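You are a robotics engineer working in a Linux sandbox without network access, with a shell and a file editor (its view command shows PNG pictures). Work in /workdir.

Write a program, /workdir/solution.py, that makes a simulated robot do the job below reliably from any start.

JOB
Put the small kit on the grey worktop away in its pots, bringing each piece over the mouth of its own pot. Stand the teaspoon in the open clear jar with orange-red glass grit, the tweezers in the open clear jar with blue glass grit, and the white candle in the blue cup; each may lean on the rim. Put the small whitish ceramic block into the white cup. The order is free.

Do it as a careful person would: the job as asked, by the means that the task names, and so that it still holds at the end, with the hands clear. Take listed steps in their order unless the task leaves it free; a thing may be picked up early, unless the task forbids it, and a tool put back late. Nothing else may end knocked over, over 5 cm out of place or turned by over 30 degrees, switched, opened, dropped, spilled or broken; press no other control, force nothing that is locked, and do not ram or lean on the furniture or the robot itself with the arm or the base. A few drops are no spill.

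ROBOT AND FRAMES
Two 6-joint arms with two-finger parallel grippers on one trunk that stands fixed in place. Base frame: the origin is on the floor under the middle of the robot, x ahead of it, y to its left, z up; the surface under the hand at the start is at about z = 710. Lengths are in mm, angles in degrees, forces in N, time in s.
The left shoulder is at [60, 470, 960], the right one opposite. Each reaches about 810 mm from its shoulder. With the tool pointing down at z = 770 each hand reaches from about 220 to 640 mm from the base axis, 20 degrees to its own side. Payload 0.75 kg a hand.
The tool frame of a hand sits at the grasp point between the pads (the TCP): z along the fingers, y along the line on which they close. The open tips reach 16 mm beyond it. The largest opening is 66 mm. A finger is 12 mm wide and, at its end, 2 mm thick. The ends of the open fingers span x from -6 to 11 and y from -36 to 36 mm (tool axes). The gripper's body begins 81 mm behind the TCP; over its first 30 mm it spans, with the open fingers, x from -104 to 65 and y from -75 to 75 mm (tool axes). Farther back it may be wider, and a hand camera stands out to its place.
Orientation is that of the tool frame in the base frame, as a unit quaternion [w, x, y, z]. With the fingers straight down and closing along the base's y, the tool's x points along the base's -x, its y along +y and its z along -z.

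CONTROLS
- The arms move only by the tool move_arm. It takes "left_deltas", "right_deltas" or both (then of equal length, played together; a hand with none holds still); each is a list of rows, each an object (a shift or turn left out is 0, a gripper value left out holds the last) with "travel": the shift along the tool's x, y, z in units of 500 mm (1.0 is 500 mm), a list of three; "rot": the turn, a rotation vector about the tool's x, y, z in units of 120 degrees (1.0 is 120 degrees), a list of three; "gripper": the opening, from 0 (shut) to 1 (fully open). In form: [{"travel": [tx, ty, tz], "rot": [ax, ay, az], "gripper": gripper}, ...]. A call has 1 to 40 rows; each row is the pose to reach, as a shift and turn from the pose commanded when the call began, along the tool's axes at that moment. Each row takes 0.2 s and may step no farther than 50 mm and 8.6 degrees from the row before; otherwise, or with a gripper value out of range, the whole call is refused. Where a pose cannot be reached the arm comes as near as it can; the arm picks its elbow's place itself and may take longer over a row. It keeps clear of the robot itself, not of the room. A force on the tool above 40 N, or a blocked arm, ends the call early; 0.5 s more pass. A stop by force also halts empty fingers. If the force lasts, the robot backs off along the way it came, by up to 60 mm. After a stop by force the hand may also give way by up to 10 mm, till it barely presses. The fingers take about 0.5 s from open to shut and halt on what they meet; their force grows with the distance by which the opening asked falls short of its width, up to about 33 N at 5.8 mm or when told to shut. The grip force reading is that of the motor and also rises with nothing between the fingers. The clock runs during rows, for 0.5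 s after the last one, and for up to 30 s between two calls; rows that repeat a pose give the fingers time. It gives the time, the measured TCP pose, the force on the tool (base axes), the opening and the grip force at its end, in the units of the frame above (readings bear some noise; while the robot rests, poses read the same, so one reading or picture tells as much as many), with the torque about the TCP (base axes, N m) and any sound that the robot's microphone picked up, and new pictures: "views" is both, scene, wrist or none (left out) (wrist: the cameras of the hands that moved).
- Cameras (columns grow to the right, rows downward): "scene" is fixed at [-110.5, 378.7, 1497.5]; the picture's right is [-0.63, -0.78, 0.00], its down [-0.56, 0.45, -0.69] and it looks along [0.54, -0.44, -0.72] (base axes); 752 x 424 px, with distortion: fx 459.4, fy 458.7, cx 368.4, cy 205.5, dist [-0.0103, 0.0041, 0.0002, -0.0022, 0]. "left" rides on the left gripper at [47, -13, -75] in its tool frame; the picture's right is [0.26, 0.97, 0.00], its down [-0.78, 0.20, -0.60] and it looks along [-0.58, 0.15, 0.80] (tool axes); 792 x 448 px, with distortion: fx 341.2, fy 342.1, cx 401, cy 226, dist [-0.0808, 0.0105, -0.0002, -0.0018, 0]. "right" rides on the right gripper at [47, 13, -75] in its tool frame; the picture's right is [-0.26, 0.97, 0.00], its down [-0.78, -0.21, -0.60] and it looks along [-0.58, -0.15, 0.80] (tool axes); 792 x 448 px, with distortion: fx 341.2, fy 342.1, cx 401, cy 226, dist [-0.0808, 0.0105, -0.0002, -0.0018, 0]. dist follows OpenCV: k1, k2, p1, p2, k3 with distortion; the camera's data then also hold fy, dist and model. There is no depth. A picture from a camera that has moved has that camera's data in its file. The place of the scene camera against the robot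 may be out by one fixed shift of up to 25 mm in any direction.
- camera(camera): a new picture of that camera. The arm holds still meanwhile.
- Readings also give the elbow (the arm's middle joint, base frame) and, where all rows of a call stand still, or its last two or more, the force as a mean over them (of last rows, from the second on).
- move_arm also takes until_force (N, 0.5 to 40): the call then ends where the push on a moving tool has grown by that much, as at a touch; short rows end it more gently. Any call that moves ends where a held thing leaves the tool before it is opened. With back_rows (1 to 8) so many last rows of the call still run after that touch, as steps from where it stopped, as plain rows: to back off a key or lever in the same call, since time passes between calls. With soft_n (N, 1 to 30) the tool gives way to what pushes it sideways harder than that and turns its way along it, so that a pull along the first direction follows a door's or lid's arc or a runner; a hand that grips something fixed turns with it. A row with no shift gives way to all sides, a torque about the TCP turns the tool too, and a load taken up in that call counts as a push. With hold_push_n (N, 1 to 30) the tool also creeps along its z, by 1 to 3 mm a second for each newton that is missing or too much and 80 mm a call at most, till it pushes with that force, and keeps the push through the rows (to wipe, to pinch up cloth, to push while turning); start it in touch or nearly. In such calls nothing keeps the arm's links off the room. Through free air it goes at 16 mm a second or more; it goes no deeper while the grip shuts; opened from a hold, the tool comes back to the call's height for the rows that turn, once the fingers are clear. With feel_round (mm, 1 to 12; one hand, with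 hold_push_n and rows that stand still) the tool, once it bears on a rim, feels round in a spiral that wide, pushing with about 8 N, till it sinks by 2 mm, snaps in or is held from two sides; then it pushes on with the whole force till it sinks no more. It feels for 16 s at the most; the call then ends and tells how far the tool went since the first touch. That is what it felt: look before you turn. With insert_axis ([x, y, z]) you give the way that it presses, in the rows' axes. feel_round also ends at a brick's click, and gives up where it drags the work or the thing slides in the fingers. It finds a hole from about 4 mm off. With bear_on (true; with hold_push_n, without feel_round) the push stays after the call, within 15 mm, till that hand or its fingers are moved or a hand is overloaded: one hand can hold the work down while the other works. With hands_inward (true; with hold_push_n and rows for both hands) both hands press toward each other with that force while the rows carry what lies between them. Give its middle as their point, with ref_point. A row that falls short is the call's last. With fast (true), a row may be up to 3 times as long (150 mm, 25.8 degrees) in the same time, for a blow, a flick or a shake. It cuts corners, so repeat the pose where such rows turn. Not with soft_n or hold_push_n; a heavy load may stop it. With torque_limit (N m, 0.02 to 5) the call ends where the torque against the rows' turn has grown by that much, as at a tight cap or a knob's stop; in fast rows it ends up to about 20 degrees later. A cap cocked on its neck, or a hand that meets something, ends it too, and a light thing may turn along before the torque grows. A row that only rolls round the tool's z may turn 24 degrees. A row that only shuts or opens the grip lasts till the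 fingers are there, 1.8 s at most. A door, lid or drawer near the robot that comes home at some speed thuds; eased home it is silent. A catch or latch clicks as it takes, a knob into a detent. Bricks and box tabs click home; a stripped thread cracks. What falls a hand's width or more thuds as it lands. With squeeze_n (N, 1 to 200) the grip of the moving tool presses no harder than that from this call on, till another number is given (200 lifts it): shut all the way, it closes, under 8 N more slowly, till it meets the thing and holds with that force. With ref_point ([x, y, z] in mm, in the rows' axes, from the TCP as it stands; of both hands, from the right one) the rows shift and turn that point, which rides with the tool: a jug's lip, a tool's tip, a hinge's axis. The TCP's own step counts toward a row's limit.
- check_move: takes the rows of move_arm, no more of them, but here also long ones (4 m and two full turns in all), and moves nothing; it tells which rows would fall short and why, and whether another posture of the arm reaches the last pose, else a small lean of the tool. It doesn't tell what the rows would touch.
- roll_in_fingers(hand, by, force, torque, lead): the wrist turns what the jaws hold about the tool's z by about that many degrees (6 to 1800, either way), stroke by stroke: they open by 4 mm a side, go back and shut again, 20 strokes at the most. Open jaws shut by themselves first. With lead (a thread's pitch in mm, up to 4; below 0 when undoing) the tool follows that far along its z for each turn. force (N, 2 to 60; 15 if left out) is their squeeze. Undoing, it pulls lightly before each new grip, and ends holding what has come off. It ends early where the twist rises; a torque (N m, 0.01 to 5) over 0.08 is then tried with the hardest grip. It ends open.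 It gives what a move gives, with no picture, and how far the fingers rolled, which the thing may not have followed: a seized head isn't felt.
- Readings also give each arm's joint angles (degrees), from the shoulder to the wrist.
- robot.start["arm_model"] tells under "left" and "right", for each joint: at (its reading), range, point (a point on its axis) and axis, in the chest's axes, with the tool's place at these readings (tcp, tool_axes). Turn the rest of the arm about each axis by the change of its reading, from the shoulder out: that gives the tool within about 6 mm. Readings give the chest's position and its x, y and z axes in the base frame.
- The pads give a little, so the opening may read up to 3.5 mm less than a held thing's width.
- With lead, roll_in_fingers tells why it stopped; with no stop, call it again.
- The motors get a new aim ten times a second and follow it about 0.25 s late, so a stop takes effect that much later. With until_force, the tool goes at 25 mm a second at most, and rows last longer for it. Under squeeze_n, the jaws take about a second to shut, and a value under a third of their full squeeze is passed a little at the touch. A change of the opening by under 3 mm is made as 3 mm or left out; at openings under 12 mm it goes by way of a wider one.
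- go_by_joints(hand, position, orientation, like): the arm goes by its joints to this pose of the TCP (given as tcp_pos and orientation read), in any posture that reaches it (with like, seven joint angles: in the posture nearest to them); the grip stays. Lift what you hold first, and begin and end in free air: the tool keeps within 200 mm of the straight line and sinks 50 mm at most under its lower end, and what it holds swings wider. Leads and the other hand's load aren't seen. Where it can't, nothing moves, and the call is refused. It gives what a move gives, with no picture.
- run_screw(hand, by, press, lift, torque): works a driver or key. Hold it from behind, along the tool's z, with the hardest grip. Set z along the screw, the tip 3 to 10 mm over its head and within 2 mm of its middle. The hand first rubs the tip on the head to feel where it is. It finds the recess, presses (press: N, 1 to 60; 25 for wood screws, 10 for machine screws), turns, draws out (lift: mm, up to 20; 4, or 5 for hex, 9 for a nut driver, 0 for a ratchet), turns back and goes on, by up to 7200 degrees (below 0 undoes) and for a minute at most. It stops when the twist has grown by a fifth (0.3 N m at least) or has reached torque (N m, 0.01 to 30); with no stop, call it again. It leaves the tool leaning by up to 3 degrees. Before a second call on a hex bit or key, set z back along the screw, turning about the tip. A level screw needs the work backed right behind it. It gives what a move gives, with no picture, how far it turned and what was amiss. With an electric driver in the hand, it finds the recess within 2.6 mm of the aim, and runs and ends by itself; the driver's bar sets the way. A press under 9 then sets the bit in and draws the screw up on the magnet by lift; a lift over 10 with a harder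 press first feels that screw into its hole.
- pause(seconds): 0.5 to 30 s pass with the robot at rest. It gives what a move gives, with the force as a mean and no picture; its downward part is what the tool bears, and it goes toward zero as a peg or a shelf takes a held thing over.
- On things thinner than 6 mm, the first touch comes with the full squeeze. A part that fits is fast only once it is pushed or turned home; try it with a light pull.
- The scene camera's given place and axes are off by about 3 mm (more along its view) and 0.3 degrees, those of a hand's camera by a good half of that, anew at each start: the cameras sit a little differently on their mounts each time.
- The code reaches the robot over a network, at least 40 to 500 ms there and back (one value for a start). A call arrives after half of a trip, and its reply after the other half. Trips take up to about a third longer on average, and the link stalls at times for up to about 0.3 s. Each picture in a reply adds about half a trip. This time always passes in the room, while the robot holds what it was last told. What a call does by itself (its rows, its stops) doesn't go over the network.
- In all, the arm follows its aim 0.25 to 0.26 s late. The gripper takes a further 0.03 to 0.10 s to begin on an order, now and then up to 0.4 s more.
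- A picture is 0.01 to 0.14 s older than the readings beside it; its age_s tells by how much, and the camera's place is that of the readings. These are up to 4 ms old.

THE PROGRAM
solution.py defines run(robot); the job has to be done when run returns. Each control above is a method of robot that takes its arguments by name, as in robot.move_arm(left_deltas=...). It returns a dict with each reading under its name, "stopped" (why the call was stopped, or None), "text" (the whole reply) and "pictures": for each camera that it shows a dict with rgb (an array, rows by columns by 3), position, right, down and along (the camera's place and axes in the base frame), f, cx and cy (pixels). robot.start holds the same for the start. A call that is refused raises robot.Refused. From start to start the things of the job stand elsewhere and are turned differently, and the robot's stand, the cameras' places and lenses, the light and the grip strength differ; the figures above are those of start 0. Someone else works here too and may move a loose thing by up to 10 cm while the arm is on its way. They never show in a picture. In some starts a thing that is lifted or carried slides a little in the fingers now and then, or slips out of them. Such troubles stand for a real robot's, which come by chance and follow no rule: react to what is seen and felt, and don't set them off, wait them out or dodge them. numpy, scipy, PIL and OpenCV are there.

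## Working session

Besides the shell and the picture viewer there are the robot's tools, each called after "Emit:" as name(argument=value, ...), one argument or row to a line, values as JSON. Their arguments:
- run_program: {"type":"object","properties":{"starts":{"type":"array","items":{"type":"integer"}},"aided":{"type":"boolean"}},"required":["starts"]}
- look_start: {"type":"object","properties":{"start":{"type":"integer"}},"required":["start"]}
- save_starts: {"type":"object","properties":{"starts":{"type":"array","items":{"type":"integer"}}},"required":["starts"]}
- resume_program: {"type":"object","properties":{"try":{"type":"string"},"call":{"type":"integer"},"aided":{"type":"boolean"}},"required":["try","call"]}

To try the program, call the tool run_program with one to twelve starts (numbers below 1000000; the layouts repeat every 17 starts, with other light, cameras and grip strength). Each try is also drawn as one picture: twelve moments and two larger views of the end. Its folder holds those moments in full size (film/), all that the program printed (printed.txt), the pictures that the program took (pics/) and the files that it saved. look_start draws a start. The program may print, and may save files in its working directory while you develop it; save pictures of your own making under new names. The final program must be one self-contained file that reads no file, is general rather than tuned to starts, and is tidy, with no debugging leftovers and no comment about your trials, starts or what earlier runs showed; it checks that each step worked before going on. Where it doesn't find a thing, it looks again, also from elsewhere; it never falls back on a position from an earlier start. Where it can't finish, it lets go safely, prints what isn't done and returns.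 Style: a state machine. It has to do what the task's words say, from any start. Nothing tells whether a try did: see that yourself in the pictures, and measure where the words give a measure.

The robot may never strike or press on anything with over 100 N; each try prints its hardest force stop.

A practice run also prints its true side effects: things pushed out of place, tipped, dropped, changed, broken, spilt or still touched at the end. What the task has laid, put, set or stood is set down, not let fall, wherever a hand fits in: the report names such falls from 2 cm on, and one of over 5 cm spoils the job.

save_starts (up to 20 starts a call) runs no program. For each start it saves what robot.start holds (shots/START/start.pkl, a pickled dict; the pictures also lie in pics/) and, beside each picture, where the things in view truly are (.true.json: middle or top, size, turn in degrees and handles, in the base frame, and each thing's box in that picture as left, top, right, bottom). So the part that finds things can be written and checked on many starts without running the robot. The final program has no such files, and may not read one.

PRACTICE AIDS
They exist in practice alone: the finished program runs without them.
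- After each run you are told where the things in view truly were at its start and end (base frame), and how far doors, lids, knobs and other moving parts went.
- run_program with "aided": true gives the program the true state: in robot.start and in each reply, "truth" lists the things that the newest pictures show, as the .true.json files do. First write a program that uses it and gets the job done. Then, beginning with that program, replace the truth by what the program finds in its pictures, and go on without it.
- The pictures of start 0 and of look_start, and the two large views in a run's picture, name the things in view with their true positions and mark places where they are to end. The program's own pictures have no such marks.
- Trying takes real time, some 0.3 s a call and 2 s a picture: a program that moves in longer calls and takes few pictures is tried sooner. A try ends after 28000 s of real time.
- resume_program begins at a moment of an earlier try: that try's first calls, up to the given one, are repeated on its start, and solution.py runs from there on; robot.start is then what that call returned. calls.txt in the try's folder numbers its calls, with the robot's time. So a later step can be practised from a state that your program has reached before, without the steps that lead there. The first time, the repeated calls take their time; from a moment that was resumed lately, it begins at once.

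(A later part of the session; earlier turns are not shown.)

```bash
cd /workdir && cat src/p10_base.py src/p20_arm.py
```

```text
"""Put the small kit on the worktop away in its pots.

The arms first photograph the bench and work out the zero errors of their joints from the
pictures. Then each piece is found, gripped, turned upright, checked over its pot with the
other hand's camera, lowered to the pot's floor and let go.

Lengths are in mm and angles in degrees. Poses are true poses in the base frame.
"""
import itertools
from dataclasses import dataclass, replace
from enum import Enum

import cv2
import numpy as np
from scipy.spatial.transform import Rotation

TABLE_Z = 710.0
FULL_OPENING = 66.0
HOVER = 90.0
OVER_RIM = 28.0
UP = np.array([0.0, 0.0, 1.0])
TOOL_DOWN = np.diag([-1.0, 1.0, -1.0])
FINGERTIPS = np.array([(x, y, 17.0) for x in (-4.0, 7.0) for y in (-1.0, 1.0)])


class Trouble(Exception):
    """A step did not work out."""


class Stopped(Trouble):
    """The robot ended a move early."""


# ------------------------------------------------------------------ geometry

def norm(v):
    return np.linalg.norm(v, axis=-1)


def unit(v):
    return v / np.maximum(norm(v), 1e-9)[..., None]


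def euler(axes, *angles):
    """Rotation matrices for turns about the moving axes; the angles may be arrays."""
    angles = np.stack(np.broadcast_arrays(*angles), -1)
    flat = Rotation.from_euler(axes, angles.reshape(-1, len(axes)), degrees=True)
    return flat.as_matrix().reshape(angles.shape[:-1] + (3, 3))


def turn_matrix(rotvec):
    return Rotation.from_rotvec(rotvec, degrees=True).as_matrix()


def turn_vector(matrix):
    return Rotation.from_matrix(matrix).as_rotvec(degrees=True)


def wrap(angle, period=360.0):
    return (angle + period / 2) % period - period / 2


def heading(angle):
    """The level unit vector at this angle from the base's x."""
    a = np.radians(angle)
    return np.stack([np.cos(a), np.sin(a), 0 * a], -1)


def bearing(v):
    return np.degrees(np.arctan2(v[..., 1], v[..., 0]))


def ring(centre, radius, count=24):
    return centre + radius * heading(np.arange(count) * 360.0 / count)


def grid(*axes):
    return np.array(list(itertools.product(*axes)), float)


def carried(points, pos, rot):
    """Points given in a tool's frame, in the base frame; pos and rot may be stacks."""
    return pos[..., None, :] + points @ np.swapaxes(rot, -1, -2)


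# ------------------------------------------------------------------ the arms

class Arm:
    """One arm: its kinematics, and moves that make up for its joints' sag and friction.

    Joint values are true angles, that is the readings plus the calibrated zero errors.
    """

    JOINTS = [0, 1, 3, 4, 5, 6]
    ROW_MM, ROW_DEG, ROWS = 40.0, 7.0, 40

    def __init__(self, robot, name):
        self.robot, self.name = robot, name
        model, chest = robot.start["arm_model"][name], robot.start["chest position"]
        points = np.array(model["point"])[self.JOINTS] + chest
        self.shoulder = points[1]
        self.side = np.sign(self.shoulder[1])
        self.spin = np.sign(model["axis"][0][2])
        self.upper, self.fore = norm(points[2] - points[1]), norm(points[4] - points[2])
        self.hand = norm(np.array(model["tcp"]) + chest - points[4])
        outward = (points[2] - points[1]) @ heading(self.spin * model["at"][0])
        self.crank = np.degrees(np.arcsin(outward / self.upper)) - model["at"][1]
        self.limits = np.array(model["range"])[self.JOINTS]
        self.zero, self.mount, self.shift = np.zeros(6), np.zeros(6), np.zeros(3)
        self.command = self.partner = self.camera = self.home = self.hold = None
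        self.read(robot.start)

    # kinematics

    def links(self, q):
        """Elbow, wrist, TCP and tool orientation for joint values of shape (..., 6)."""
        a, b, c, d, e, f = np.moveaxis(np.asarray(q, float), -1, 0)
        elbow = self.shoulder + self.upper * euler("ZY", self.spin * a, b + self.crank)[..., 2]
        forearm = euler("ZY", self.spin * a, b + c)
        wrist = elbow + self.fore * forearm[..., 2]
        rot = forearm @ euler("ZYZ", self.spin * d, e, self.spin * f)
        return elbow, wrist, wrist + self.hand * rot[..., 2], rot

    def pose_at(self, q):
        return self.links(q)[2:]

    def solve(self, pos, rot, branch):
        """Joint values for tool poses, wrist bent to the side `branch`; NaN out of reach."""
        reach = pos - self.hand * rot[..., 2] - self.shoulder
        span = norm(reach)
        with np.errstate(invalid="ignore"):
            lift = np.arccos((self.upper ** 2 + span ** 2 - self.fore ** 2) / (2 * self.upper * span))
            drop = np.arccos((self.fore ** 2 + span ** 2 - self.upper ** 2) / (2 * self.fore * span))
        slope = np.arccos(reach[..., 2] / span)
        b = np.degrees(slope - lift) - self.crank
        pitch = np.degrees(slope + drop)
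        m = np.swapaxes(euler("ZY", bearing(reach), np.nan_to_num(pitch)), -1, -2) @ rot
        d = np.degrees(np.arctan2(branch * m[..., 1, 2], branch * m[..., 0, 2]))
        e = branch * np.degrees(np.arccos(np.clip(m[..., 2, 2], -1, 1)))
        f = np.degrees(np.arctan2(branch * m[..., 2, 1], -branch * m[..., 2, 0]))
        return np.stack([self.spin * bearing(reach), b, pitch - b,
                         self.spin * d, e, self.spin * f], -1)

    def solve_near(self, pos, rot, q):
        options = np.array([self.solve(pos, rot, branch) for branch in (1, -1)])
        return options[np.argmin(np.nan_to_num(norm(options - q), nan=1e9))]

    def posture(self, x, y, z, yaw, tilt, roll):
        """Joint values for a pose that is given for the left hand and mirrored for the right."""
        rot = euler("ZY", yaw * self.side, -tilt) @ TOOL_DOWN @ euler("Z", roll * self.side)
        options = np.array([self.solve(np.array([x, y * self.side, z]), rot, branch) for branch in (1, -1)])
        return options[np.argmin(np.nan_to_num(abs(options[:, 3])) + 1000 * (self.leeway(options) < 3))]

    def leeway(self, q):
        """Degrees left to the nearest joint stop; negative out of reach."""
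        reading = q - self.zero
        left = np.minimum(reading - self.limits[:, 0], self.limits[:, 1] - reading)
        return np.nan_to_num(left.min(-1), nan=-99.0)

    def line(self, pos, rot=None, step=8.0):
        """Joint values along the straight way from the present pose."""
        rot = self.rot if rot is None else rot
        turn = turn_vector(rot @ self.rot.T)
        count = int(max(norm(pos - self.pos) / step, 3 * norm(turn) / step)) + 1
        path = [self.q]
        for t in np.linspace(0, 1, count + 1)[1:]:
            path.append(self.solve_near(self.pos + t * (pos - self.pos),
                                        turn_matrix(t * turn) @ self.rot, path[-1]))
        path = np.array(path[1:])
        if self.leeway(path).min() < 0:
            raise Trouble(f"the {self.name} hand can't reach along that line")
        return path

    # readings and moves

    def read(self, reply):
        self.reading = np.array(reply[self.name + "_joint angles"])[self.JOINTS]
        self.opening = reply[self.name + "_gripper_width"]
        self.read_pos = np.array(reply[self.name + "_tcp_pos"])
        self.update_pose()

    def update_pose(self):
        self.q = self.reading + self.zero
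        pos, self.rot = self.pose_at(self.q)
        self.pos = pos + self.read_pos + self.shift - self.pose_at(self.reading)[0]

    def set_errors(self, errors):
        """Adopt the joints' zero errors, the camera mount's error and the shoulder's."""
        self.shoulder = self.shoulder + errors[12:] - self.shift
        self.zero, self.mount, self.shift = errors[:6], errors[6:12], errors[12:]
        self.update_pose()

    def slack(self, q):
        """How far each joint sags from its command, and half the width of its friction band."""
        elbow, wrist, tcp, _ = self.links(q)
        out = heading(self.spin * q[0])
        upper, fore, hand = (np.array([elbow - self.shoulder, wrist - elbow, tcp - wrist]) @ out) / 300
        shoulder = 0.09 + 0.94 * upper + 0.72 * fore + 0.1 * hand
        sag = np.array([0, shoulder, 0.11 + 0.2 * fore + 0.17 * hand, 0,
                        0.38 * hand * np.cos(np.radians(q[3])), 0])
        return sag, np.array([0.19, 0.7 + 0.33 * abs(shoulder), 0.56, 0.3, 0.3, 0.3])

    def aim(self, q, previous, command):
        """The command that brings each joint from `previous` to `q`."""
        sag, band = self.slack(q)
        middle = q - self.zero - sag
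        step = q - previous
        return np.where(abs(step) > 0.04, middle + band * np.sign(step),
                        np.clip(command, middle - band, middle + band))

    def swing(self, q):
        """Go to joint values through free air."""
        command = self.aim(q, self.q, q - self.zero)
        pos, rot = self.pose_at(command)
        x, y, z, w = Rotation.from_matrix(rot).as_quat()
        try:
            reply = self.robot.go_by_joints(hand=self.name, position=(pos - self.shift).tolist(),
                                            orientation=[w, x, y, z], like=np.insert(command, 2, 0.0).tolist())
        except self.robot.Refused as refusal:
            raise Trouble(f"the {self.name} arm refused a move: {refusal}")
        self.command = command
        self.finish(reply)

    def follow(self, path):
        """Pass through joint values, one row each."""
        commands, previous = [self.command], self.q
        for q in path:
            command = self.aim(q, previous, commands[-1])
            (p0, r0), (p1, r1) = self.pose_at(commands[-1]), self.pose_at(command)
            count = int(max(norm(p1 - p0) / self.ROW_MM, norm(turn_vector(r0.T @ r1)) / self.ROW_DEG)) + 1
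            commands.extend(np.linspace(commands[-1], command, count + 1)[1:])
            previous = q
        for first in range(1, len(commands), self.ROWS):
            self.send(commands[first:first + self.ROWS])

    def glide(self, pos, rot=None, step=8.0):
        self.follow(self.line(pos, rot, step))

    def send(self, commands, opening=None, **options):
        origin, axes = self.pose_at(self.command)
        rows = []
        for pos, rot in zip(*self.pose_at(np.array(commands))):
            rows.append({"travel": ((pos - origin) @ axes / 500).tolist(),
                         "rot": (turn_vector(axes.T @ rot) / 120).tolist()})
            if opening is not None:
                rows[-1]["gripper"] = float(np.clip(opening / FULL_OPENING, 0, 1))
        reply = self.robot.move_arm(**{self.name + "_deltas": rows}, **options)
        self.command = commands[-1]
        self.finish(reply)
        return reply

    def finish(self, reply):
        """Take in a reply. After a stop, the robot commands the pose at which it stands."""
        self.read(reply)
        if reply["stopped"]:
            self.command = self.reading.copy()
            raise Stopped(f"the {self.name} arm stopped: {reply['stopped']}")
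        if self.hold and self.empty:
            raise Stopped(f"the {self.hold.piece.name} slipped out of the {self.name} hand")

    @property
    def empty(self):
        return self.hold is None or self.opening < self.hold.piece.girth[0]

    def settle(self, pos, rot, within=1.5):
        """Trim the pose till the TCP is where it should be."""
        for _ in range(4):
            if norm(pos - self.pos) < within and norm(turn_vector(rot @ self.rot.T)) < 1.5:
                break
            self.glide(pos, rot)

    def touch_down(self, pos, rot):
        """Sink till the fingertips rest on the worktop near this pose, then ease the push."""
        for depth in np.arange(1.0, 14.0, 1.7):
            self.glide(pos - depth * UP, rot, 2.0)
            note("touch", depth, self.pos - pos, np.array(self.robot.last[self.name + "_ft_force"]))  #dev
            if self.pos[2] - pos[2] + depth > 3.0:
                break
        self.follow([self.q])

    def grip(self, opening):
        self.send([self.command], opening)

    def look(self):
        return View(self, self.send([self.command], views="wrist")["pictures"][self.name])
```

```bash
cd /workdir && cat src/p30_view.py src/p35_shape.py src/p40_bench.py
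```

```text
# ------------------------------------------------------------------ pictures

class View:
    """A picture from a hand's camera, with the camera's calibrated pose."""

    def __init__(self, arm, picture):
        self.arm, self.reading, self.opening = arm, arm.reading, arm.opening
        self.partner_reading, self.partner_opening = arm.partner.reading, arm.partner.opening
        self.rgb = np.ascontiguousarray(picture["rgb"])
        self.focal = np.array([picture["f"], picture.get("fy", picture["f"])])
        self.centre = np.array([picture["cx"], picture["cy"]])
        self.dist = np.array(picture.get("dist", np.zeros(5)), float)
        pos, rot = arm.pose_at(arm.reading)
        axes = np.array([picture["right"], picture["down"], picture["along"]]).T
        self.tool_pos = (np.array(picture["position"]) + arm.shift - pos) @ rot
        self.tool_rot = rot.T @ Rotation.from_matrix(axes).as_matrix()
        self.pos, self.rot = self.pose_for(arm.zero, arm.mount, arm.shift)
        self.mask_robot()

    def mask_robot(self):
        """Mark as not free what the hand's own fingers and the other arm cover."""
        self.free = np.ones(self.rgb.shape[:2], np.uint8)
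        for part in finger_parts(self.opening):
            self.blot((part - self.tool_pos) @ self.tool_rot - self.arm.mount[3:])
        partner = self.arm.partner
        for part in arm_parts(partner, self.partner_reading + partner.zero, self.partner_opening):
            self.blot((part - self.pos) @ self.rot)

    def blot(self, local):
        local = local[local[:, 2] > 0]
        if len(local):
            hull = cv2.convexHull(np.round(self.pixels(local)).astype(np.int32))
            cv2.fillConvexPoly(self.free, hull, 0)
            cv2.polylines(self.free, [hull], True, 0, 14)

    def pose_for(self, zero, mount, shift):
        """The camera's pose, given the errors of the joints' zeros, its mount and the shoulder."""
        pos, rot = self.arm.pose_at(self.reading + zero)
        return (pos + shift - self.arm.shift + rot @ (self.tool_pos + self.tool_rot @ mount[3:]),
                rot @ self.tool_rot @ turn_matrix(mount[:3]))

    def pixels(self, local):
        """Where points given in the camera's frame fall in the picture."""
        xy = local[..., :2] / np.maximum(local[..., 2:], 1e-3)
        xy = xy / np.maximum(norm(xy) / 3, 1)[..., None]
        x, y = xy[..., 0], xy[..., 1]
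        k1, k2, p1, p2, k3 = self.dist
        r2 = x * x + y * y
        gain = 1 + r2 * (k1 + r2 * (k2 + r2 * k3))
        bent = np.stack([x * gain + 2 * p1 * x * y + p2 * (r2 + 2 * x * x),
                         y * gain + p1 * (r2 + 2 * y * y) + 2 * p2 * x * y], -1)
        return bent * self.focal + self.centre

    def project(self, points):
        return self.pixels((points - self.pos) @ self.rot)

    def normalised(self, pixels):
        """Undistorted image coordinates of pixels, as points one unit before the camera."""
        flat = ((np.asarray(pixels, float) - self.centre) / self.focal).reshape(-1, 1, 2)
        xy = cv2.undistortPoints(flat, np.eye(3), self.dist).reshape(-1, 2)
        return np.c_[xy, np.ones(len(xy))]


# ------------------------------------------------------------------ self-calibration

def feature_tracks(views):
    """Features that show in three or more views, as lists of (view index, image coordinates)."""
    sift, matcher = cv2.SIFT_create(1500, contrastThreshold=0.02), cv2.BFMatcher()
    spots, descriptors = [], []
    for view in views:
        keys, found = sift.detectAndCompute(cv2.cvtColor(view.rgb, cv2.COLOR_RGB2GRAY), view.free)
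        spots.append(view.normalised([np.subtract(k.pt, 0.25) for k in keys]) if keys else [])
        descriptors.append(found)
    parent = {}

    def root(node):
        while parent.setdefault(node, node) != node:
            node = parent[node]
        return node

    for i, j in itertools.combinations(range(len(views)), 2):
        if min(len(spots[i]), len(spots[j])) < 12:
            continue
        pairs = np.array([(a.queryIdx, a.trainIdx)
                          for a, b in matcher.knnMatch(descriptors[i], descriptors[j], k=2)
                          if a.distance < 0.72 * b.distance], int).reshape(-1, 2)
        rays_i = unit(spots[i][pairs[:, 0]] @ views[i].rot.T)
        rays_j = unit(spots[j][pairs[:, 1]] @ views[j].rot.T)
        depths = np.arange(120.0, 900.0, 20.0)[:, None, None]
        miss = norm(unit(views[i].pos + depths * rays_i - views[j].pos) - rays_j)
        pairs = pairs[miss.min(0) < 0.2]
        if len(pairs) < 10:
            continue
        _, agree = cv2.findEssentialMat(spots[i][pairs[:, 0], :2], spots[j][pairs[:, 1], :2], np.eye(3),
                                        cv2.RANSAC, 0.999, 1.0 / views[i].focal[0])
        if agree is not None and agree.sum() >= 10:
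            for a, b in pairs[agree.ravel() > 0]:
                parent[root((i, a))] = root((j, b))
    groups = {}
    for node in list(parent):
        groups.setdefault(root(node), []).append(node)
    return [[(i, spots[i][k]) for i, k in group] for group in groups.values()
            if len({i for i, _ in group}) == len(group) >= 3]


def calibrate(arms, views):
    """Bundle adjustment for the joints' zero errors and the cameras' mounts.

    Sets them in the arms, corrects the views' poses and returns the well-seen feature points.
    """
    tracks = feature_tracks(views)
    if len(tracks) < 40:
        raise Trouble("too few features to calibrate the arms")
    seen_in = np.array([i for track in tracks for i, _ in track])
    point_of = np.array([k for k, track in enumerate(tracks) for _ in track])
    spots = np.array([spot for track in tracks for _, spot in track])
    of_arm = [0.6, 0.6, 0.6, 2.5, 2.5, 2.5] + [0.2, 0.2, 0.2, 1.5, 1.5, 4.0] + [6.0, 6.0, 2.0]
    of_view = [0.1, 0.1, 0.1, 0.5, 0.5, 0.5]
    spread = np.array(of_arm * len(arms) + of_view * len(views))
    own = np.array([np.r_[15 * arms.index(view.arm) + np.arange(15), 15 * len(arms) + 6 * i + np.arange(6)]
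                    for i, view in enumerate(views)])

    def poses(values):
        both = [view.pose_for(v[:6], v[6:12] + v[15:], v[12:15]) for view, v in zip(views, values)]
        return np.array([b[0] for b in both]), np.array([b[1] for b in both])

    def errors(pose, points):
        local = np.einsum("ni,nij->nj", points[point_of] - pose[0][seen_in], pose[1][seen_in])
        return (local[:, :2] / np.maximum(local[:, 2:], 20) - spots[:, :2]) * views[0].focal[0]

    def summed(index, terms, size):
        total = np.zeros((size,) + terms.shape[1:])
        np.add.at(total, index, terms)
        return total

    params = np.zeros(len(spread))
    pos, rot = poses(params[own])
    rays = unit(np.einsum("nij,nj->ni", rot[seen_in], spots))
    points = summed(point_of, pos[seen_in] + 400 * rays, len(tracks)) / np.bincount(point_of)[:, None]
    for step in range(30):
        pose = poses(params[own])
        error = errors(pose, points)
        weight = 1 / (1 + norm(error) ** 2 / max(0.7, 40 * 0.75 ** step) ** 2) / 0.5 ** 2
        by_own = np.stack([errors(poses(params[own] + d), points) - error for d in 1e-3 * np.eye(21)], 2) * 1e3
        by_point = np.stack([errors(pose, points + d) - error for d in 1e-2 * np.eye(3)], 2) * 1e2
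        by_param = np.zeros((len(error), 2, len(params)))
        np.put_along_axis(by_param, own[seen_in][:, None, :].repeat(2, 1), by_own, 2)
        weighted = by_param * weight[:, None, None]
        point_t = np.swapaxes(by_point, 1, 2) * weight[:, None, None]
        point_inverse = np.linalg.inv(summed(point_of, point_t @ by_point, len(tracks)) + 1e-4 * np.eye(3))
        point_pull = summed(point_of, point_t @ error[:, :, None], len(tracks))
        link = summed(point_of, point_t @ by_param, len(tracks))
        flat_link = link.reshape(-1, len(params)).T
        normal = (weighted.reshape(-1, len(params)).T @ by_param.reshape(-1, len(params))
                  - flat_link @ (point_inverse @ link).reshape(-1, len(params)) + np.diag(spread ** -2))
        pull = (weighted.reshape(-1, len(params)).T @ error.ravel() + params / spread ** 2
                - flat_link @ (point_inverse @ point_pull).ravel())
        change = -np.linalg.solve(normal, pull)
        params += change
        points -= np.clip(point_inverse @ (point_pull + link @ change[:, None]), -60, 60)[:, :, 0]

    pose = poses(params[own])
    good = norm(errors(pose, points)) < 1.5
    for k, arm in enumerate(arms):
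        if sum(good[seen_in == i].sum() >= 10 for i, view in enumerate(views) if view.arm is arm) < 5:
            raise Trouble(f"too few good views to calibrate the {arm.name} arm")
    for k, arm in enumerate(arms):
        arm.set_errors(params[15 * k:15 * k + 15])
    for view, pos, rot in zip(views, *pose):
        view.pos, view.rot = pos, rot
        view.mask_robot()
    return points[np.bincount(point_of, good) >= 3]


# ------------------------------------------------------------------ shapes

@dataclass
class Shape:
    """How a thing looks. The origin is its middle on the worktop, and x points to its foot.

    `parts` are convex solids, each with the cue that marks it in a picture. `samples` are
    points just inside and outside the outline, by cue. It looks the same after `turn` degrees.
    """
    turn: float
    parts: list
    samples: list

    def solids(self, pos, rot):
        return [carried(part, pos, rot) for _, part in self.parts]


def lofted(turn, *runs):
    """A shape from runs of cross-sections, each run headed by its cue."""
    parts = [(cue, np.concatenate(pair)) for cue, *cuts in runs for pair in zip(cuts, cuts[1:])]
    samples = []
    for cue, *cuts in runs:
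        skin = [np.linspace(a, b, int(norm(a - b).max() / 7) + 1, endpoint=False)
                for a, b in zip(cuts, cuts[1:])]
        skin = np.concatenate(skin + [cuts[-1][None]])
        spine = skin.mean(1, keepdims=True)
        halo = skin + 4 * unit(skin - spine)
        ends = [skin[i] + 4 * unit(spine[i] - spine[j]) for i, j in ((0, 1), (-1, -2))]
        inner = np.concatenate([skin - 0.7 * unit(skin - spine), spine], 1).reshape(-1, 3)
        samples.append((cue, inner, np.concatenate([halo.reshape(-1, 3)] + ends)))
    return Shape(turn, parts, samples)


def oval(x, half_width, low, high):
    a = np.radians(np.arange(6) * 60.0)
    return np.c_[np.full(6, x), half_width * np.cos(a), (low + high + (high - low) * np.sin(a)) / 2]


def block_shape(turn, length, height):
    """A block is known by its top face; its sides may be as grey as the worktop."""
    def outline(z, grow=0.0):
        corners = np.array([(1, 1), (-1, 1), (-1, -1), (1, -1)]) * [length / 2 + grow, 13 + grow]
        edge = np.linspace(corners, np.roll(corners, 1, 0), 8, endpoint=False).reshape(-1, 2)
        return np.c_[edge, np.full(len(edge), z)]

    parts = [("pale", outline(height)), (None, np.r_[outline(0), outline(height)])]
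    return Shape(turn, parts, [("light", outline(height, -1.5), outline(height, 1.5)),
                               ("pale", outline(height, -4), outline(height, 6))])


def cup_shape(cue):
    return lofted(0, (cue, ring(0 * UP, 30, 16), ring(55 * UP, 37, 16)))


def grit_shape(cue):
    return lofted(0, (cue, ring(5 * UP, 30, 24), ring(16 * UP, 29, 24)))


TWEEZERS = lofted(360, ("black", oval(-79, 8.5, 0, 2), oval(-64, 8.5, 0, 2), oval(-58, 4, 0, 2), oval(-37, 4, 0, 2)),
                  ("metal", oval(-34, 4, 0, 3), oval(-10, 5.5, 0, 4), oval(25, 5.5, 0, 5), oval(70, 1.5, 0, 7)))
SPOON = lofted(360, ("metal", oval(-69, 4.5, 0, 3), oval(21, 2.5, 11, 13), oval(27, 7, 8, 13), oval(36, 13, 2, 12),
                     oval(50, 14, 0, 11), oval(61, 11, 3, 10), oval(69, 4, 7, 9)))
CANDLE = lofted(360, ("pale", oval(-66, 2, 7, 11), oval(-56, 9, 0, 18), oval(66, 9, 0, 18)))


# ------------------------------------------------------------------ the things and the room

@dataclass(eq=False)
class Thing:
    """A piece or a pot. `pos` is its middle on the worktop, None while that is not known.

    `forms` hold the attributes for each way in which it may be found lying or standing.
    """
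    name: str
    shape: Shape
    length: float
    width: float
    height: float
    pos: np.ndarray = None
    yaw: float = 0.0
    CONTRAST = 0.62

    def __post_init__(self):
        self.forms = [{"shape": self.shape}]

    def put(self, place):
        self.pos, self.yaw = np.r_[place[:2], TABLE_Z], place[2]

    def distance(self, points):
        offset = points - self.pos
        axis, half = heading(self.yaw), (self.length - self.width) / 2
        beside = offset - np.clip(offset @ axis, -half, half)[..., None] * axis
        return edge_distance(norm(beside[..., :2]) - self.width / 2, offset[..., 2] - self.height)

    def solids(self):
        return self.shape.solids(self.pos, euler("Z", self.yaw))


@dataclass(eq=False)
class Pot(Thing):
    mouth: float = 0.0
    floor: float = 0.0
    content: Thing = None
    CONTRAST = 0.48

    def cone(self):
        """The height and the top radius of the room that a piece leaning in the pot may take."""
        if self.content is None or self.content.standing:
            return self.height, self.mouth
        lean = np.arctan2(1.7 * self.mouth, self.height - self.floor)
        return self.floor + self.content.span, self.content.span * np.sin(lean) - 0.4 * self.mouth

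    def distance(self, points):
        top, radius = self.cone()
        offset = points - self.pos
        beside = norm(offset[..., :2]) - radius * np.minimum(offset[..., 2] / top, 1)
        return np.minimum(super().distance(points), edge_distance(beside, offset[..., 2] - top))

    def solids(self):
        top, radius = self.cone()
        rim = ring(self.pos + self.height * UP, self.width / 2)
        return [np.r_[ring(self.pos, self.width / 2), rim], np.r_[rim, ring(self.pos + top * UP, radius / 2)]]


@dataclass(eq=False)
class Piece(Thing):
    """`girth` bounds the opening of a good grip. `grips` lead straight to the pot; `shifts`
    only serve to lay the piece elsewhere. The first of the grips is the best. A piece that is
    not `standing` is turned on end; `drop` is how far over the pot's floor it is let go."""
    pot: Pot = None
    girth: tuple = ()
    grips: np.ndarray = None
    shifts: np.ndarray = None
    standing: bool = False
    drop: float = 2.0
    tries: int = 0
    shifted: int = 0

    @property
    def gape(self):
        """The opening with which the fingers let it go in its pot."""
        return self.girth[1] + 18

    @property
    def span(self):
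        return self.height if self.standing else self.length


def edge_distance(a, b):
    """Distance from a solid, given the distances from two of its square-meeting faces."""
    return np.hypot(np.maximum(a, 0), np.maximum(b, 0)) + np.minimum(np.maximum(a, b), 0)


def box_points(low, high, step=22.0):
    axes = [np.linspace(a, b, int(np.ceil((b - a) / step)) + 1) for a, b in zip(low, high)]
    points = grid(*axes)
    return points[((points == low) | (points == high)).any(1)]


HAND_BOXES = [box_points((-28, -77, -98), (28, 77, -73)), box_points((30, -25, -95), (66, 25, -70)),
              box_points((-115, -30, -145), (-35, 30, -90))]
HAND_BALLS = np.array([(0, 0, -5, 42), (0, 0, -50, 62), (0, 52, -85, 42), (0, -52, -85, 42),
                       (48, 0, -82, 34), (-75, 0, -118, 58)], float)


def finger_parts(opening):
    """Corners of the convex parts of both fingers, in the tool frame."""
    blade = [(-5, -1, 19), (8, -1, 19), (-5, 2, 19), (8, 2, 19),
             (21, 0, -38), (21, 20, -38), (-22, 0, -47), (-22, 20, -47)]
    knuckle = [(x, y, z) for x, z in ((28, -44), (29, -52), (22, -66), (-24, -47), (-24, -66))
               for y in (0, 25)]
    return [(np.array(part) + [0, opening / 2, 0]) * [1, side, 1]
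            for part in (blade, knuckle) for side in (1, -1)]


def hand_points(opening):
    """Points on the hand's skin; `opening` may be an array."""
    points, sides = [], []
    for z in np.arange(17.0, -70.0, -12.0):
        back, front, thick = (np.interp(-z, (-17, 42), ends) for ends in ((-4, -25), (7, 28), (2, 22)))
        for x in (back, (back + front) / 2, front):
            points += [(x, side * y, z) for side in (1, -1) for y in (0, thick)]
            sides += [(0, side / 2, 0) for side in (1, 1, -1, -1)]
    body = np.concatenate(HAND_BOXES)
    return np.r_[points, body] + np.multiply.outer(opening, np.r_[sides, 0 * body])


def arm_balls(arm, q):
    """Centres and radii of balls that cover the upper arm, the forearm and the wrist."""
    elbow, wrist, tcp, _ = arm.links(q)
    spots = ([(arm.shoulder, elbow, t) for t in (0.6, 0.8, 1.0)]
             + [(elbow, wrist, t) for t in (0.2, 0.4, 0.6, 0.8, 1.0)]
             + [(wrist, tcp, t) for t in (0.2, 0.4)])
    return np.stack([a + t * (b - a) for a, b, t in spots], -2), np.array([55.0] * 4 + [45.0] * 6)


def all_balls(arm, q):
    centres, radii = arm_balls(arm, q)
    return (np.concatenate([centres, carried(HAND_BALLS[:, :3], *arm.pose_at(q))], -2),
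            np.r_[radii, HAND_BALLS[:, 3]])


def arm_parts(arm, q, opening):
    """Convex sets of points that together cover the arm and its hand."""
    ball = unit(grid(*[(-1, 0, 1)] * 3))
    return ([carried(part, *arm.pose_at(q)) for part in finger_parts(opening) + HAND_BOXES]
            + [centre + radius * ball for centre, radius in zip(*arm_balls(arm, q))])


def ball_gaps(points, radii, balls):
    """For each point with its radius, the gap to the nearest of the balls."""
    return (norm(points[..., None, :] - balls[0]) - balls[1]).min(-1) - radii


class Bench:
    """What is known of the room, and how near a posture of an arm comes to it."""

    PLATE_X, PLATE_Z, HALF_WIDTH = 178.0, 838.0, 660.0

    def __init__(self, arms, things):
        self.arms, self.things = arms, things
        self.shelf_x, self.edge_x = np.inf, None

    def with_only(self, things):
        bench = Bench(self.arms, things)
        bench.shelf_x, bench.edge_x = self.shelf_x, self.edge_x
        return bench

    def plate_distance(self, points):
        return edge_distance(points[..., 0] - self.PLATE_X, points[..., 2] - self.PLATE_Z)

    def distance(self, points, ignore=()):
        """Distance from the shelves, the robot's plate and the things; not from the worktop."""
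        x, y, z = np.moveaxis(points, -1, 0)
        distances = [self.shelf_x - x, self.plate_distance(points),
                     edge_distance(self.HALF_WIDTH - abs(y), z - 1050)]
        distances += [thing.distance(points) for thing in self.things
                      if thing.pos is not None and thing not in ignore]
        return np.min(distances, 0)

    def clearance(self, arm, q, opening, load=None, ignore=(), others=None):
        """The least gap round the arm, its hand and its load, for joint values (..., 6).

        The fingertips may touch the worktop. `others` are postures of the other arm to keep
        clear of, by default its present one.
        """
        q = np.nan_to_num(q)
        pos, rot = arm.pose_at(q)
        local = hand_points(opening)
        hand = carried(local, pos, rot)
        centres, radii = arm_balls(arm, q)
        forearm = centres[..., 3:7, :]
        gaps = [self.distance(hand, ignore), hand[..., 2] - TABLE_Z + 50 * (local[..., 2] > -20),
                self.plate_distance(carried(local, *arm.pose_at(q - arm.zero))),
                self.distance(centres, ignore) - radii, centres[..., 2] - TABLE_Z - radii,
                norm(carried(np.array([(-115.0, 0, -145)]), pos, rot) - forearm) - 50]
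        balls = all_balls(arm, q)
        if load is not None:
            held = carried(load.points(), pos, rot)
            gaps += [self.distance(held, ignore) - load.radius, held[..., 2] - TABLE_Z]
            balls = (np.concatenate([balls[0], held], -2), np.r_[balls[1], [load.radius] * held.shape[-2]])
        for posture in [arm.partner.q] if others is None else others:
            gaps.append(ball_gaps(*balls, all_balls(arm.partner, posture)) - 10)
        return np.concatenate(gaps, -1).min(-1)
```

```bash
cd /workdir && cat src/p45_sight.py src/dev_log.py
```

```text
# ------------------------------------------------------------------ finding things

class Sheet:
    """A view redrawn on a plane, in log colours. The plane's normal is the third axis."""

    STEP = 1.5

    def __init__(self, view, origin, axes, size):
        self.origin, self.axes = origin, axes
        self.eye = (view.pos - origin) @ axes
        rows, columns = np.indices([int(side / self.STEP) for side in size]) * self.STEP
        self.points = origin + rows[..., None] * axes[:, 0] + columns[..., None] * axes[:, 1]
        local = (self.points - view.pos) @ view.rot
        pixels = view.pixels(local).astype(np.float32)
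        blur = np.clip(0.3 * self.STEP * view.focal[0] / abs(self.eye[2]), 0.5, 2.0)
        rgb = cv2.GaussianBlur(view.rgb.astype(np.float32), None, blur)
        self.colour = np.log(cv2.remap(rgb, pixels, None, cv2.INTER_LINEAR, borderMode=cv2.BORDER_REPLICATE) + 8)
        self.shown = cv2.remap(view.free, pixels, None, cv2.INTER_NEAREST) > 0
        self.shown &= (local[..., 2] > 20) & (norm(local) < 3 * abs(self.eye[2]))
        self.valid, self.cues = self.shown, {}

    def cells(self, points):
        """Where the camera sees points against the plane, as row and column."""
        offset = (points - self.origin) @ self.axes - self.eye
        depth = np.maximum(-offset[..., 2:] / self.eye[2], 0.05)
        return (self.eye[:2] + offset[..., :2] / depth) / self.STEP

    def sample(self, cue, points):
        """For points of shape (n, m, 3): 1 for the cue, -1 against, 0 unknown. With no cue, 1 if seen."""
        image = (self.valid * (1 if cue is None else 2 * self.cues[cue] - 1)).astype(np.float32)
        cells = self.cells(points)[..., ::-1].astype(np.float32)
        return np.concatenate([cv2.remap(image, cells[k:k + 30000], None, cv2.INTER_LINEAR)
                               for k in range(0, len(cells), 30000)])

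    def hide(self, solids):
        self.valid = self.shown & ~self.silhouette(solids, 4)

    def silhouette(self, solids, margin=0.0):
        mask = np.zeros(self.shown.shape, np.uint8)
        for solid in solids:
            hull = cv2.convexHull(np.round(16 * self.cells(solid)[:, ::-1]).astype(np.int32))
            cv2.fillConvexPoly(mask, hull, 1, shift=4)
            if margin:
                cv2.polylines(mask, [hull], True, 1, int(2 * margin / self.STEP), shift=4)
        return mask > 0

    def relief(self, values, reach):
        """The values less the median of the valid cells within reach; a chequer cancels the others."""
        low = values[self.valid].min(initial=9)
        chequer = 255 * (np.indices(self.valid.shape).sum(0) % 2)[..., None]
        levels = np.where(self.valid[..., None], np.clip((values - low) * 60, 1, 254).round(), chequer)
        median = cv2.medianBlur(levels.astype(np.uint8), 2 * int(reach / self.STEP) + 1)
        return values - low - cv2.blur(median.astype(np.float32), (6, 6)).reshape(values.shape) / 60


def ramp(values, low, high):
    return np.clip((values - low) / (high - low), 0, 1)


def find_furniture(bench, points, views):
    """The shelves' front from the feature points, and the worktop's edge from its step in brightness."""
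    high = points[(points[:, 2] > TABLE_Z + 140) & (abs(points[:, 1]) < bench.HALF_WIDTH) & (points[:, 0] > 450)]
    if len(high) < 20:
        raise Trouble("the shelves were not found")
    bench.shelf_x = np.percentile(high[:, 0], 3)
    front = bench.shelf_x - 402
    steps = []
    for view in views:
        sheet = Sheet(view, np.array([front, -500, TABLE_Z]), np.eye(3), (52, 1000))
        light, both = sheet.colour.mean(2), sheet.shown[2:] & sheet.shown[:-2]
        steps.append(np.ma.array(np.minimum(abs(light[2:] - light[:-2]), 0.4), mask=~both))
    bench.edge_x = front + Sheet.STEP * (1 + np.ma.concatenate(steps, 1).mean(1).argmax())


def worktop_sheet(bench, view):
    """A view on the worktop's plane, with a map from 0 to 1 for each cue."""
    front = bench.edge_x + 6
    sheet = Sheet(view, np.array([front, -bench.HALF_WIDTH, TABLE_Z]), np.eye(3),
                  (bench.shelf_x - 5 - front, 2 * bench.HALF_WIDTH))
    contrast = sheet.relief(sheet.colour, 75)
    light = contrast.mean(2)
    fine = sheet.relief(light[..., None], 21)[..., 0]
    shade = np.clip(light, -0.6, 0)
    red = contrast[..., 0] - contrast[..., 1] + 0.1 * shade
    yellow = contrast[..., 1] - contrast[..., 2] + 0.05 * shade
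    label = ramp(light, 0.15, 0.3) / 2
    bright = np.maximum(ramp(light, 0.1, 0.3), ramp(yellow - abs(red) / 3, 0.025, 0.065))
    sheet.cues = {
        "orange": np.maximum(ramp(red, 0.25, 0.45), label),
        "blue": np.maximum(ramp(-yellow, 0.06, 0.14) * ramp(-red, 0.05, 0.12), label),
        "teal": ramp(-red, 0.05, 0.12) * ramp(yellow, -0.14, -0.07),
        "pale": bright * ramp(red, -0.17, -0.13) * ramp(-red, -0.25, -0.15),
        "light": ramp(light, -1.3, 1.3),
        "black": ramp(-light, 0.6, 1.1),
        "metal": np.maximum(ramp(yellow + red / 2, 0.04, 0.1), ramp(abs(fine), 0.1, 0.3))}
    return sheet


def match(sheets, shape, pos, rot, count=None):
    """How well the shape fits at each of these poses; `count` thins out its sample points."""
    total = np.zeros(len(pos))
    points = sum(len(inner) for _, inner, _ in shape.samples)
    stride = 1 if count is None else points // count | 1
    for cue, inner, outer in shape.samples:
        for local, weight in ((inner[::stride], 1.0), (outer[::stride], -1.0 if cue == "light" else -0.5)):
            world = carried(local, pos, rot).astype(np.float32)
            for sheet in sheets:
                total += weight * sheet.sample(cue, world).sum(1)
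    return total * stride / points


def judge(sheets, shape, pos, rot):
    """By how much the shape stands out from its surroundings (0 to 1), and how many times it is seen."""
    solids, cues = shape.solids(pos, rot), sorted({cue for cue, _ in shape.parts if cue})
    points = carried(np.concatenate([inner for _, inner, _ in shape.samples]), pos, rot)
    sums = np.zeros((len(cues), 4))
    for sheet in sheets:
        around = ~sheet.silhouette(solids, 3) & sheet.valid
        for k, cue in enumerate(cues):
            own = [solid for solid, part in zip(solids, shape.parts) if part[0] == cue]
            inside = sheet.cues[cue][sheet.silhouette(own) & sheet.valid]
            outside = sheet.cues[cue][sheet.silhouette(own, 11) & around]
            sums[k] += inside.sum(), len(inside), outside.sum(), len(outside)
    contrast = sums[:, 0] / (sums[:, 1] + 10) - sums[:, 2] / (sums[:, 3] + 10)
    weight = np.minimum(sums[:, 1], 100)
    return contrast @ weight / (weight.sum() + 1e-9), sum(sheet.sample(None, points[None]).mean() for sheet in sheets)


def climb(score, start, spans, rounds=4):
    """The best values near `start`, by grids that shrink round the best point."""
    steps = grid(*[np.linspace(-span, span, 7 if span else 1) for span in spans])
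    steps = steps[np.argsort(norm(steps), kind="stable")]
    for k in range(rounds):
        values = start + steps * 0.4 ** k
        start = values[np.argmax(score(values))]
    return start


def on_worktop(places):
    """Poses for rows of x, y and yaw."""
    return places * [1, 1, 0] + TABLE_Z * UP, euler("Z", places[..., 2])


@dataclass
class Sighting:
    """A place (x, y, yaw) with its match, its contrast and the number of times it is seen."""
    place: np.ndarray
    score: float
    contrast: float
    seen: float


def refine(sheets, shape, place, span, stay=0.0):
    """The best place within `span` mm and degrees; `stay` is the cost of straying that far."""
    def score(places):
        return match(sheets, shape, *on_worktop(places)) - stay * norm((places - place) / span) ** 2

    best = climb(score, place, (span, span, span if shape.turn else 0))
    return Sighting(best, score(best[None])[0], *judge(sheets, shape, *on_worktop(best)))


def search(sheets, shape):
    """The best place of the shape anywhere in the sheets."""
    spots = sheets[0].points[::2, ::2].reshape(-1, 3)
    cue, inner, _ = shape.samples[-1]
    middle = (spots + inner.mean(0) * UP).astype(np.float32)
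    votes = sum(sheet.sample(cue, middle.reshape(-1, 1, 3))[:, 0] for sheet in sheets)
    spots = spots[np.argsort(-votes)[:min(1500, (votes > -0.3).sum() + 1)]]
    yaws = np.arange(0, max(shape.turn, 1), 6.0)
    places = np.c_[np.repeat(spots[:, :2], len(yaws), 0), np.tile(yaws, len(spots))]
    scores = match(sheets, shape, np.repeat(spots, len(yaws), 0), np.tile(euler("Z", yaws), (len(spots), 1, 1)), 24)
    found = []
    for _ in range(3):
        best = places[np.argmax(scores)]
        scores[(norm(places[:, :2] - best[:2]) < 25) & (abs(wrap(places[:, 2] - best[2])) < 100)] = -99
        found.append(refine(sheets, shape, best, 6))
    best = max(found, key=lambda sighting: sighting.score / (sighting.seen + 2))
    turned = refine(sheets, shape, best.place + [0, 0, shape.turn / 2], 6)
    return max(best, turned, key=lambda sighting: sighting.score)


def hide_others(bench, sheets, thing):
    solids = [solid for other in bench.things if other is not thing and other.pos is not None
              for solid in other.solids()]
    for sheet in sheets:
        sheet.hide(solids)


def find(bench, sheets, thing):
    """Search the sheets for a thing in each of its forms; note its place and return True if it's there."""
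    hide_others(bench, sheets, thing)
    sightings = [search(sheets, form["shape"]) for form in thing.forms]
    merits = [sighting.contrast * min(1, sighting.seen / min(1.2, 0.6 * len(sheets))) for sighting in sightings]
    best = np.argmax(merits)
    note("find", thing.name, best, sightings[best].place, np.array([(s.score, 10 * s.contrast, s.seen) for s in sightings]).ravel())  #dev
    if merits[best] < thing.CONTRAST:
        return False
    vars(thing).update(thing.forms[best])
    thing.put(sightings[best].place)
    return True


def recheck(bench, sheet, thing):
    """The sighting of a thing near its known place in one sheet."""
    hide_others(bench, [sheet], thing)
    sighting = refine([sheet], thing.shape, np.r_[thing.pos[:2], thing.yaw], 9, 0.12)
    note("recheck", thing.name, sighting.place - np.r_[thing.pos[:2], thing.yaw], sighting.contrast, float(sighting.seen))  #dev
    return sighting


def has_moved(bench, sheet, pot):
    """Whether the sheet shows that the pot is no longer at its place."""
    sighting = recheck(bench, sheet, pot)
    return sighting.seen > 0.5 and (sighting.contrast < 0.3 or norm(sighting.place[:2] - pot.pos[:2]) > 11)


def change_sheet(before, after, middle, normal):
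    """The upright plane through `middle`; its cues mark what differs between the two views."""
    across = np.cross(UP, normal)
    frame = middle - 170 * across - 210 * UP, np.array([across, UP, normal]).T, (340, 420)
    old, sheet = Sheet(before, *frame), Sheet(after, *frame)
    sheet.valid = sheet.shown = sheet.shown & old.shown
    changed = ramp(norm(sheet.relief(sheet.colour - old.colour, 45)), 0.1, 0.3)
    sheet.cues = dict.fromkeys(("pale", "black", "metal"), changed)
    return sheet


def fit_upright(sheet, shape, pos, rot, pivot, spans):
    """Fit a piece that is about upright, by a swing about the pivot, a slide down and a side shift.

    Returns the motion as a turn and a shift, the piece's contrast and how much of it is seen.
    """
    across, _, normal = sheet.axes.T

    def motion(values):
        turn = turn_matrix(values[..., :1] * normal)
        shift = (turn @ (-pivot - values[..., 1:2] * UP)[..., None])[..., 0]
        return turn, pivot + shift + values[..., 2:] * across

    def score(values):
        turn, shift = motion(values)
        return match([sheet], shape, turn @ pos + shift, turn @ rot) - 0.04 * norm(values / spans) ** 2

    values = grid(*[np.arange(-span, span + 1, step) for span, step in zip(spans, (2, 6, 4))])
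    best = climb(score, values[np.argmax(score(values))], (2, 4, 3))
    turn, shift = motion(best)
    note("upright", best, *map(float, judge([sheet], shape, turn @ pos + shift, turn @ rot)))  #dev
    return turn, shift, *judge([sheet], shape, turn @ pos + shift, turn @ rot)




# ------------------------------------------------------------------ development logger
import pickle as _pickle, traceback as _tb, time as _time
DEVLOG = []
NOTES = []
def note(*a):
    NOTES.append(f"[{len(DEVLOG)-1}] " + " ".join(np.array2string(x, precision=1, suppress_small=True) if isinstance(x, np.ndarray) else (f"{x:.2f}" if isinstance(x, float) else str(x)) for x in a))
def _pack(r):
    r = dict(r)
    r.pop("text", None) if not r.get("stopped") else None
    r["pictures"] = {c: dict(p, rgb=cv2.imencode(".png", p["rgb"])[1]) for c, p in r.get("pictures", {}).items()}
    return r
def true_state(robot, piece):
    key = {"candle": "spare candle", "block": "tall kiln post"}.get(piece.name, piece.name)
    for t in robot.last.get("truth") or []:
        if t["name"] == key:
            return f"TRUE {t.get('centre')} yaw {t.get('yaw')} tilt {t.get('tilt')} z {t.get('foot_top_z')}"
    return ""
class _Spy:
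    def __init__(self, robot):
        self._r = robot; self.start = robot.start; self.Refused = robot.Refused; self.last = robot.start
        DEVLOG.append(("start", {}, _pack(robot.start)))
    def __getattr__(self, name):
        def call(**k):
            try:
                r = getattr(self._r, name)(**k)
            except self._r.Refused as e:
                note("REFUSED", name, str(e)[:200]); raise
            DEVLOG.append((name, k, _pack(r))); self.last = r
            if r.get("stopped"): note("STOPPED", name, r["stopped"])
            return r
        return call
_run = run
EXTRA = {}
def run(robot):
    try:
        _run(_Spy(robot))
    except Exception:
        note(_tb.format_exc()); print("EXC", _tb.format_exc()[-200:])
    finally:
        _pickle.dump(DEVLOG, open("log.pkl", "wb"))
        _pickle.dump(EXTRA, open("extra.pkl", "wb"))
        open("notes.txt", "w").write("\n".join(NOTES) + "\n")
```

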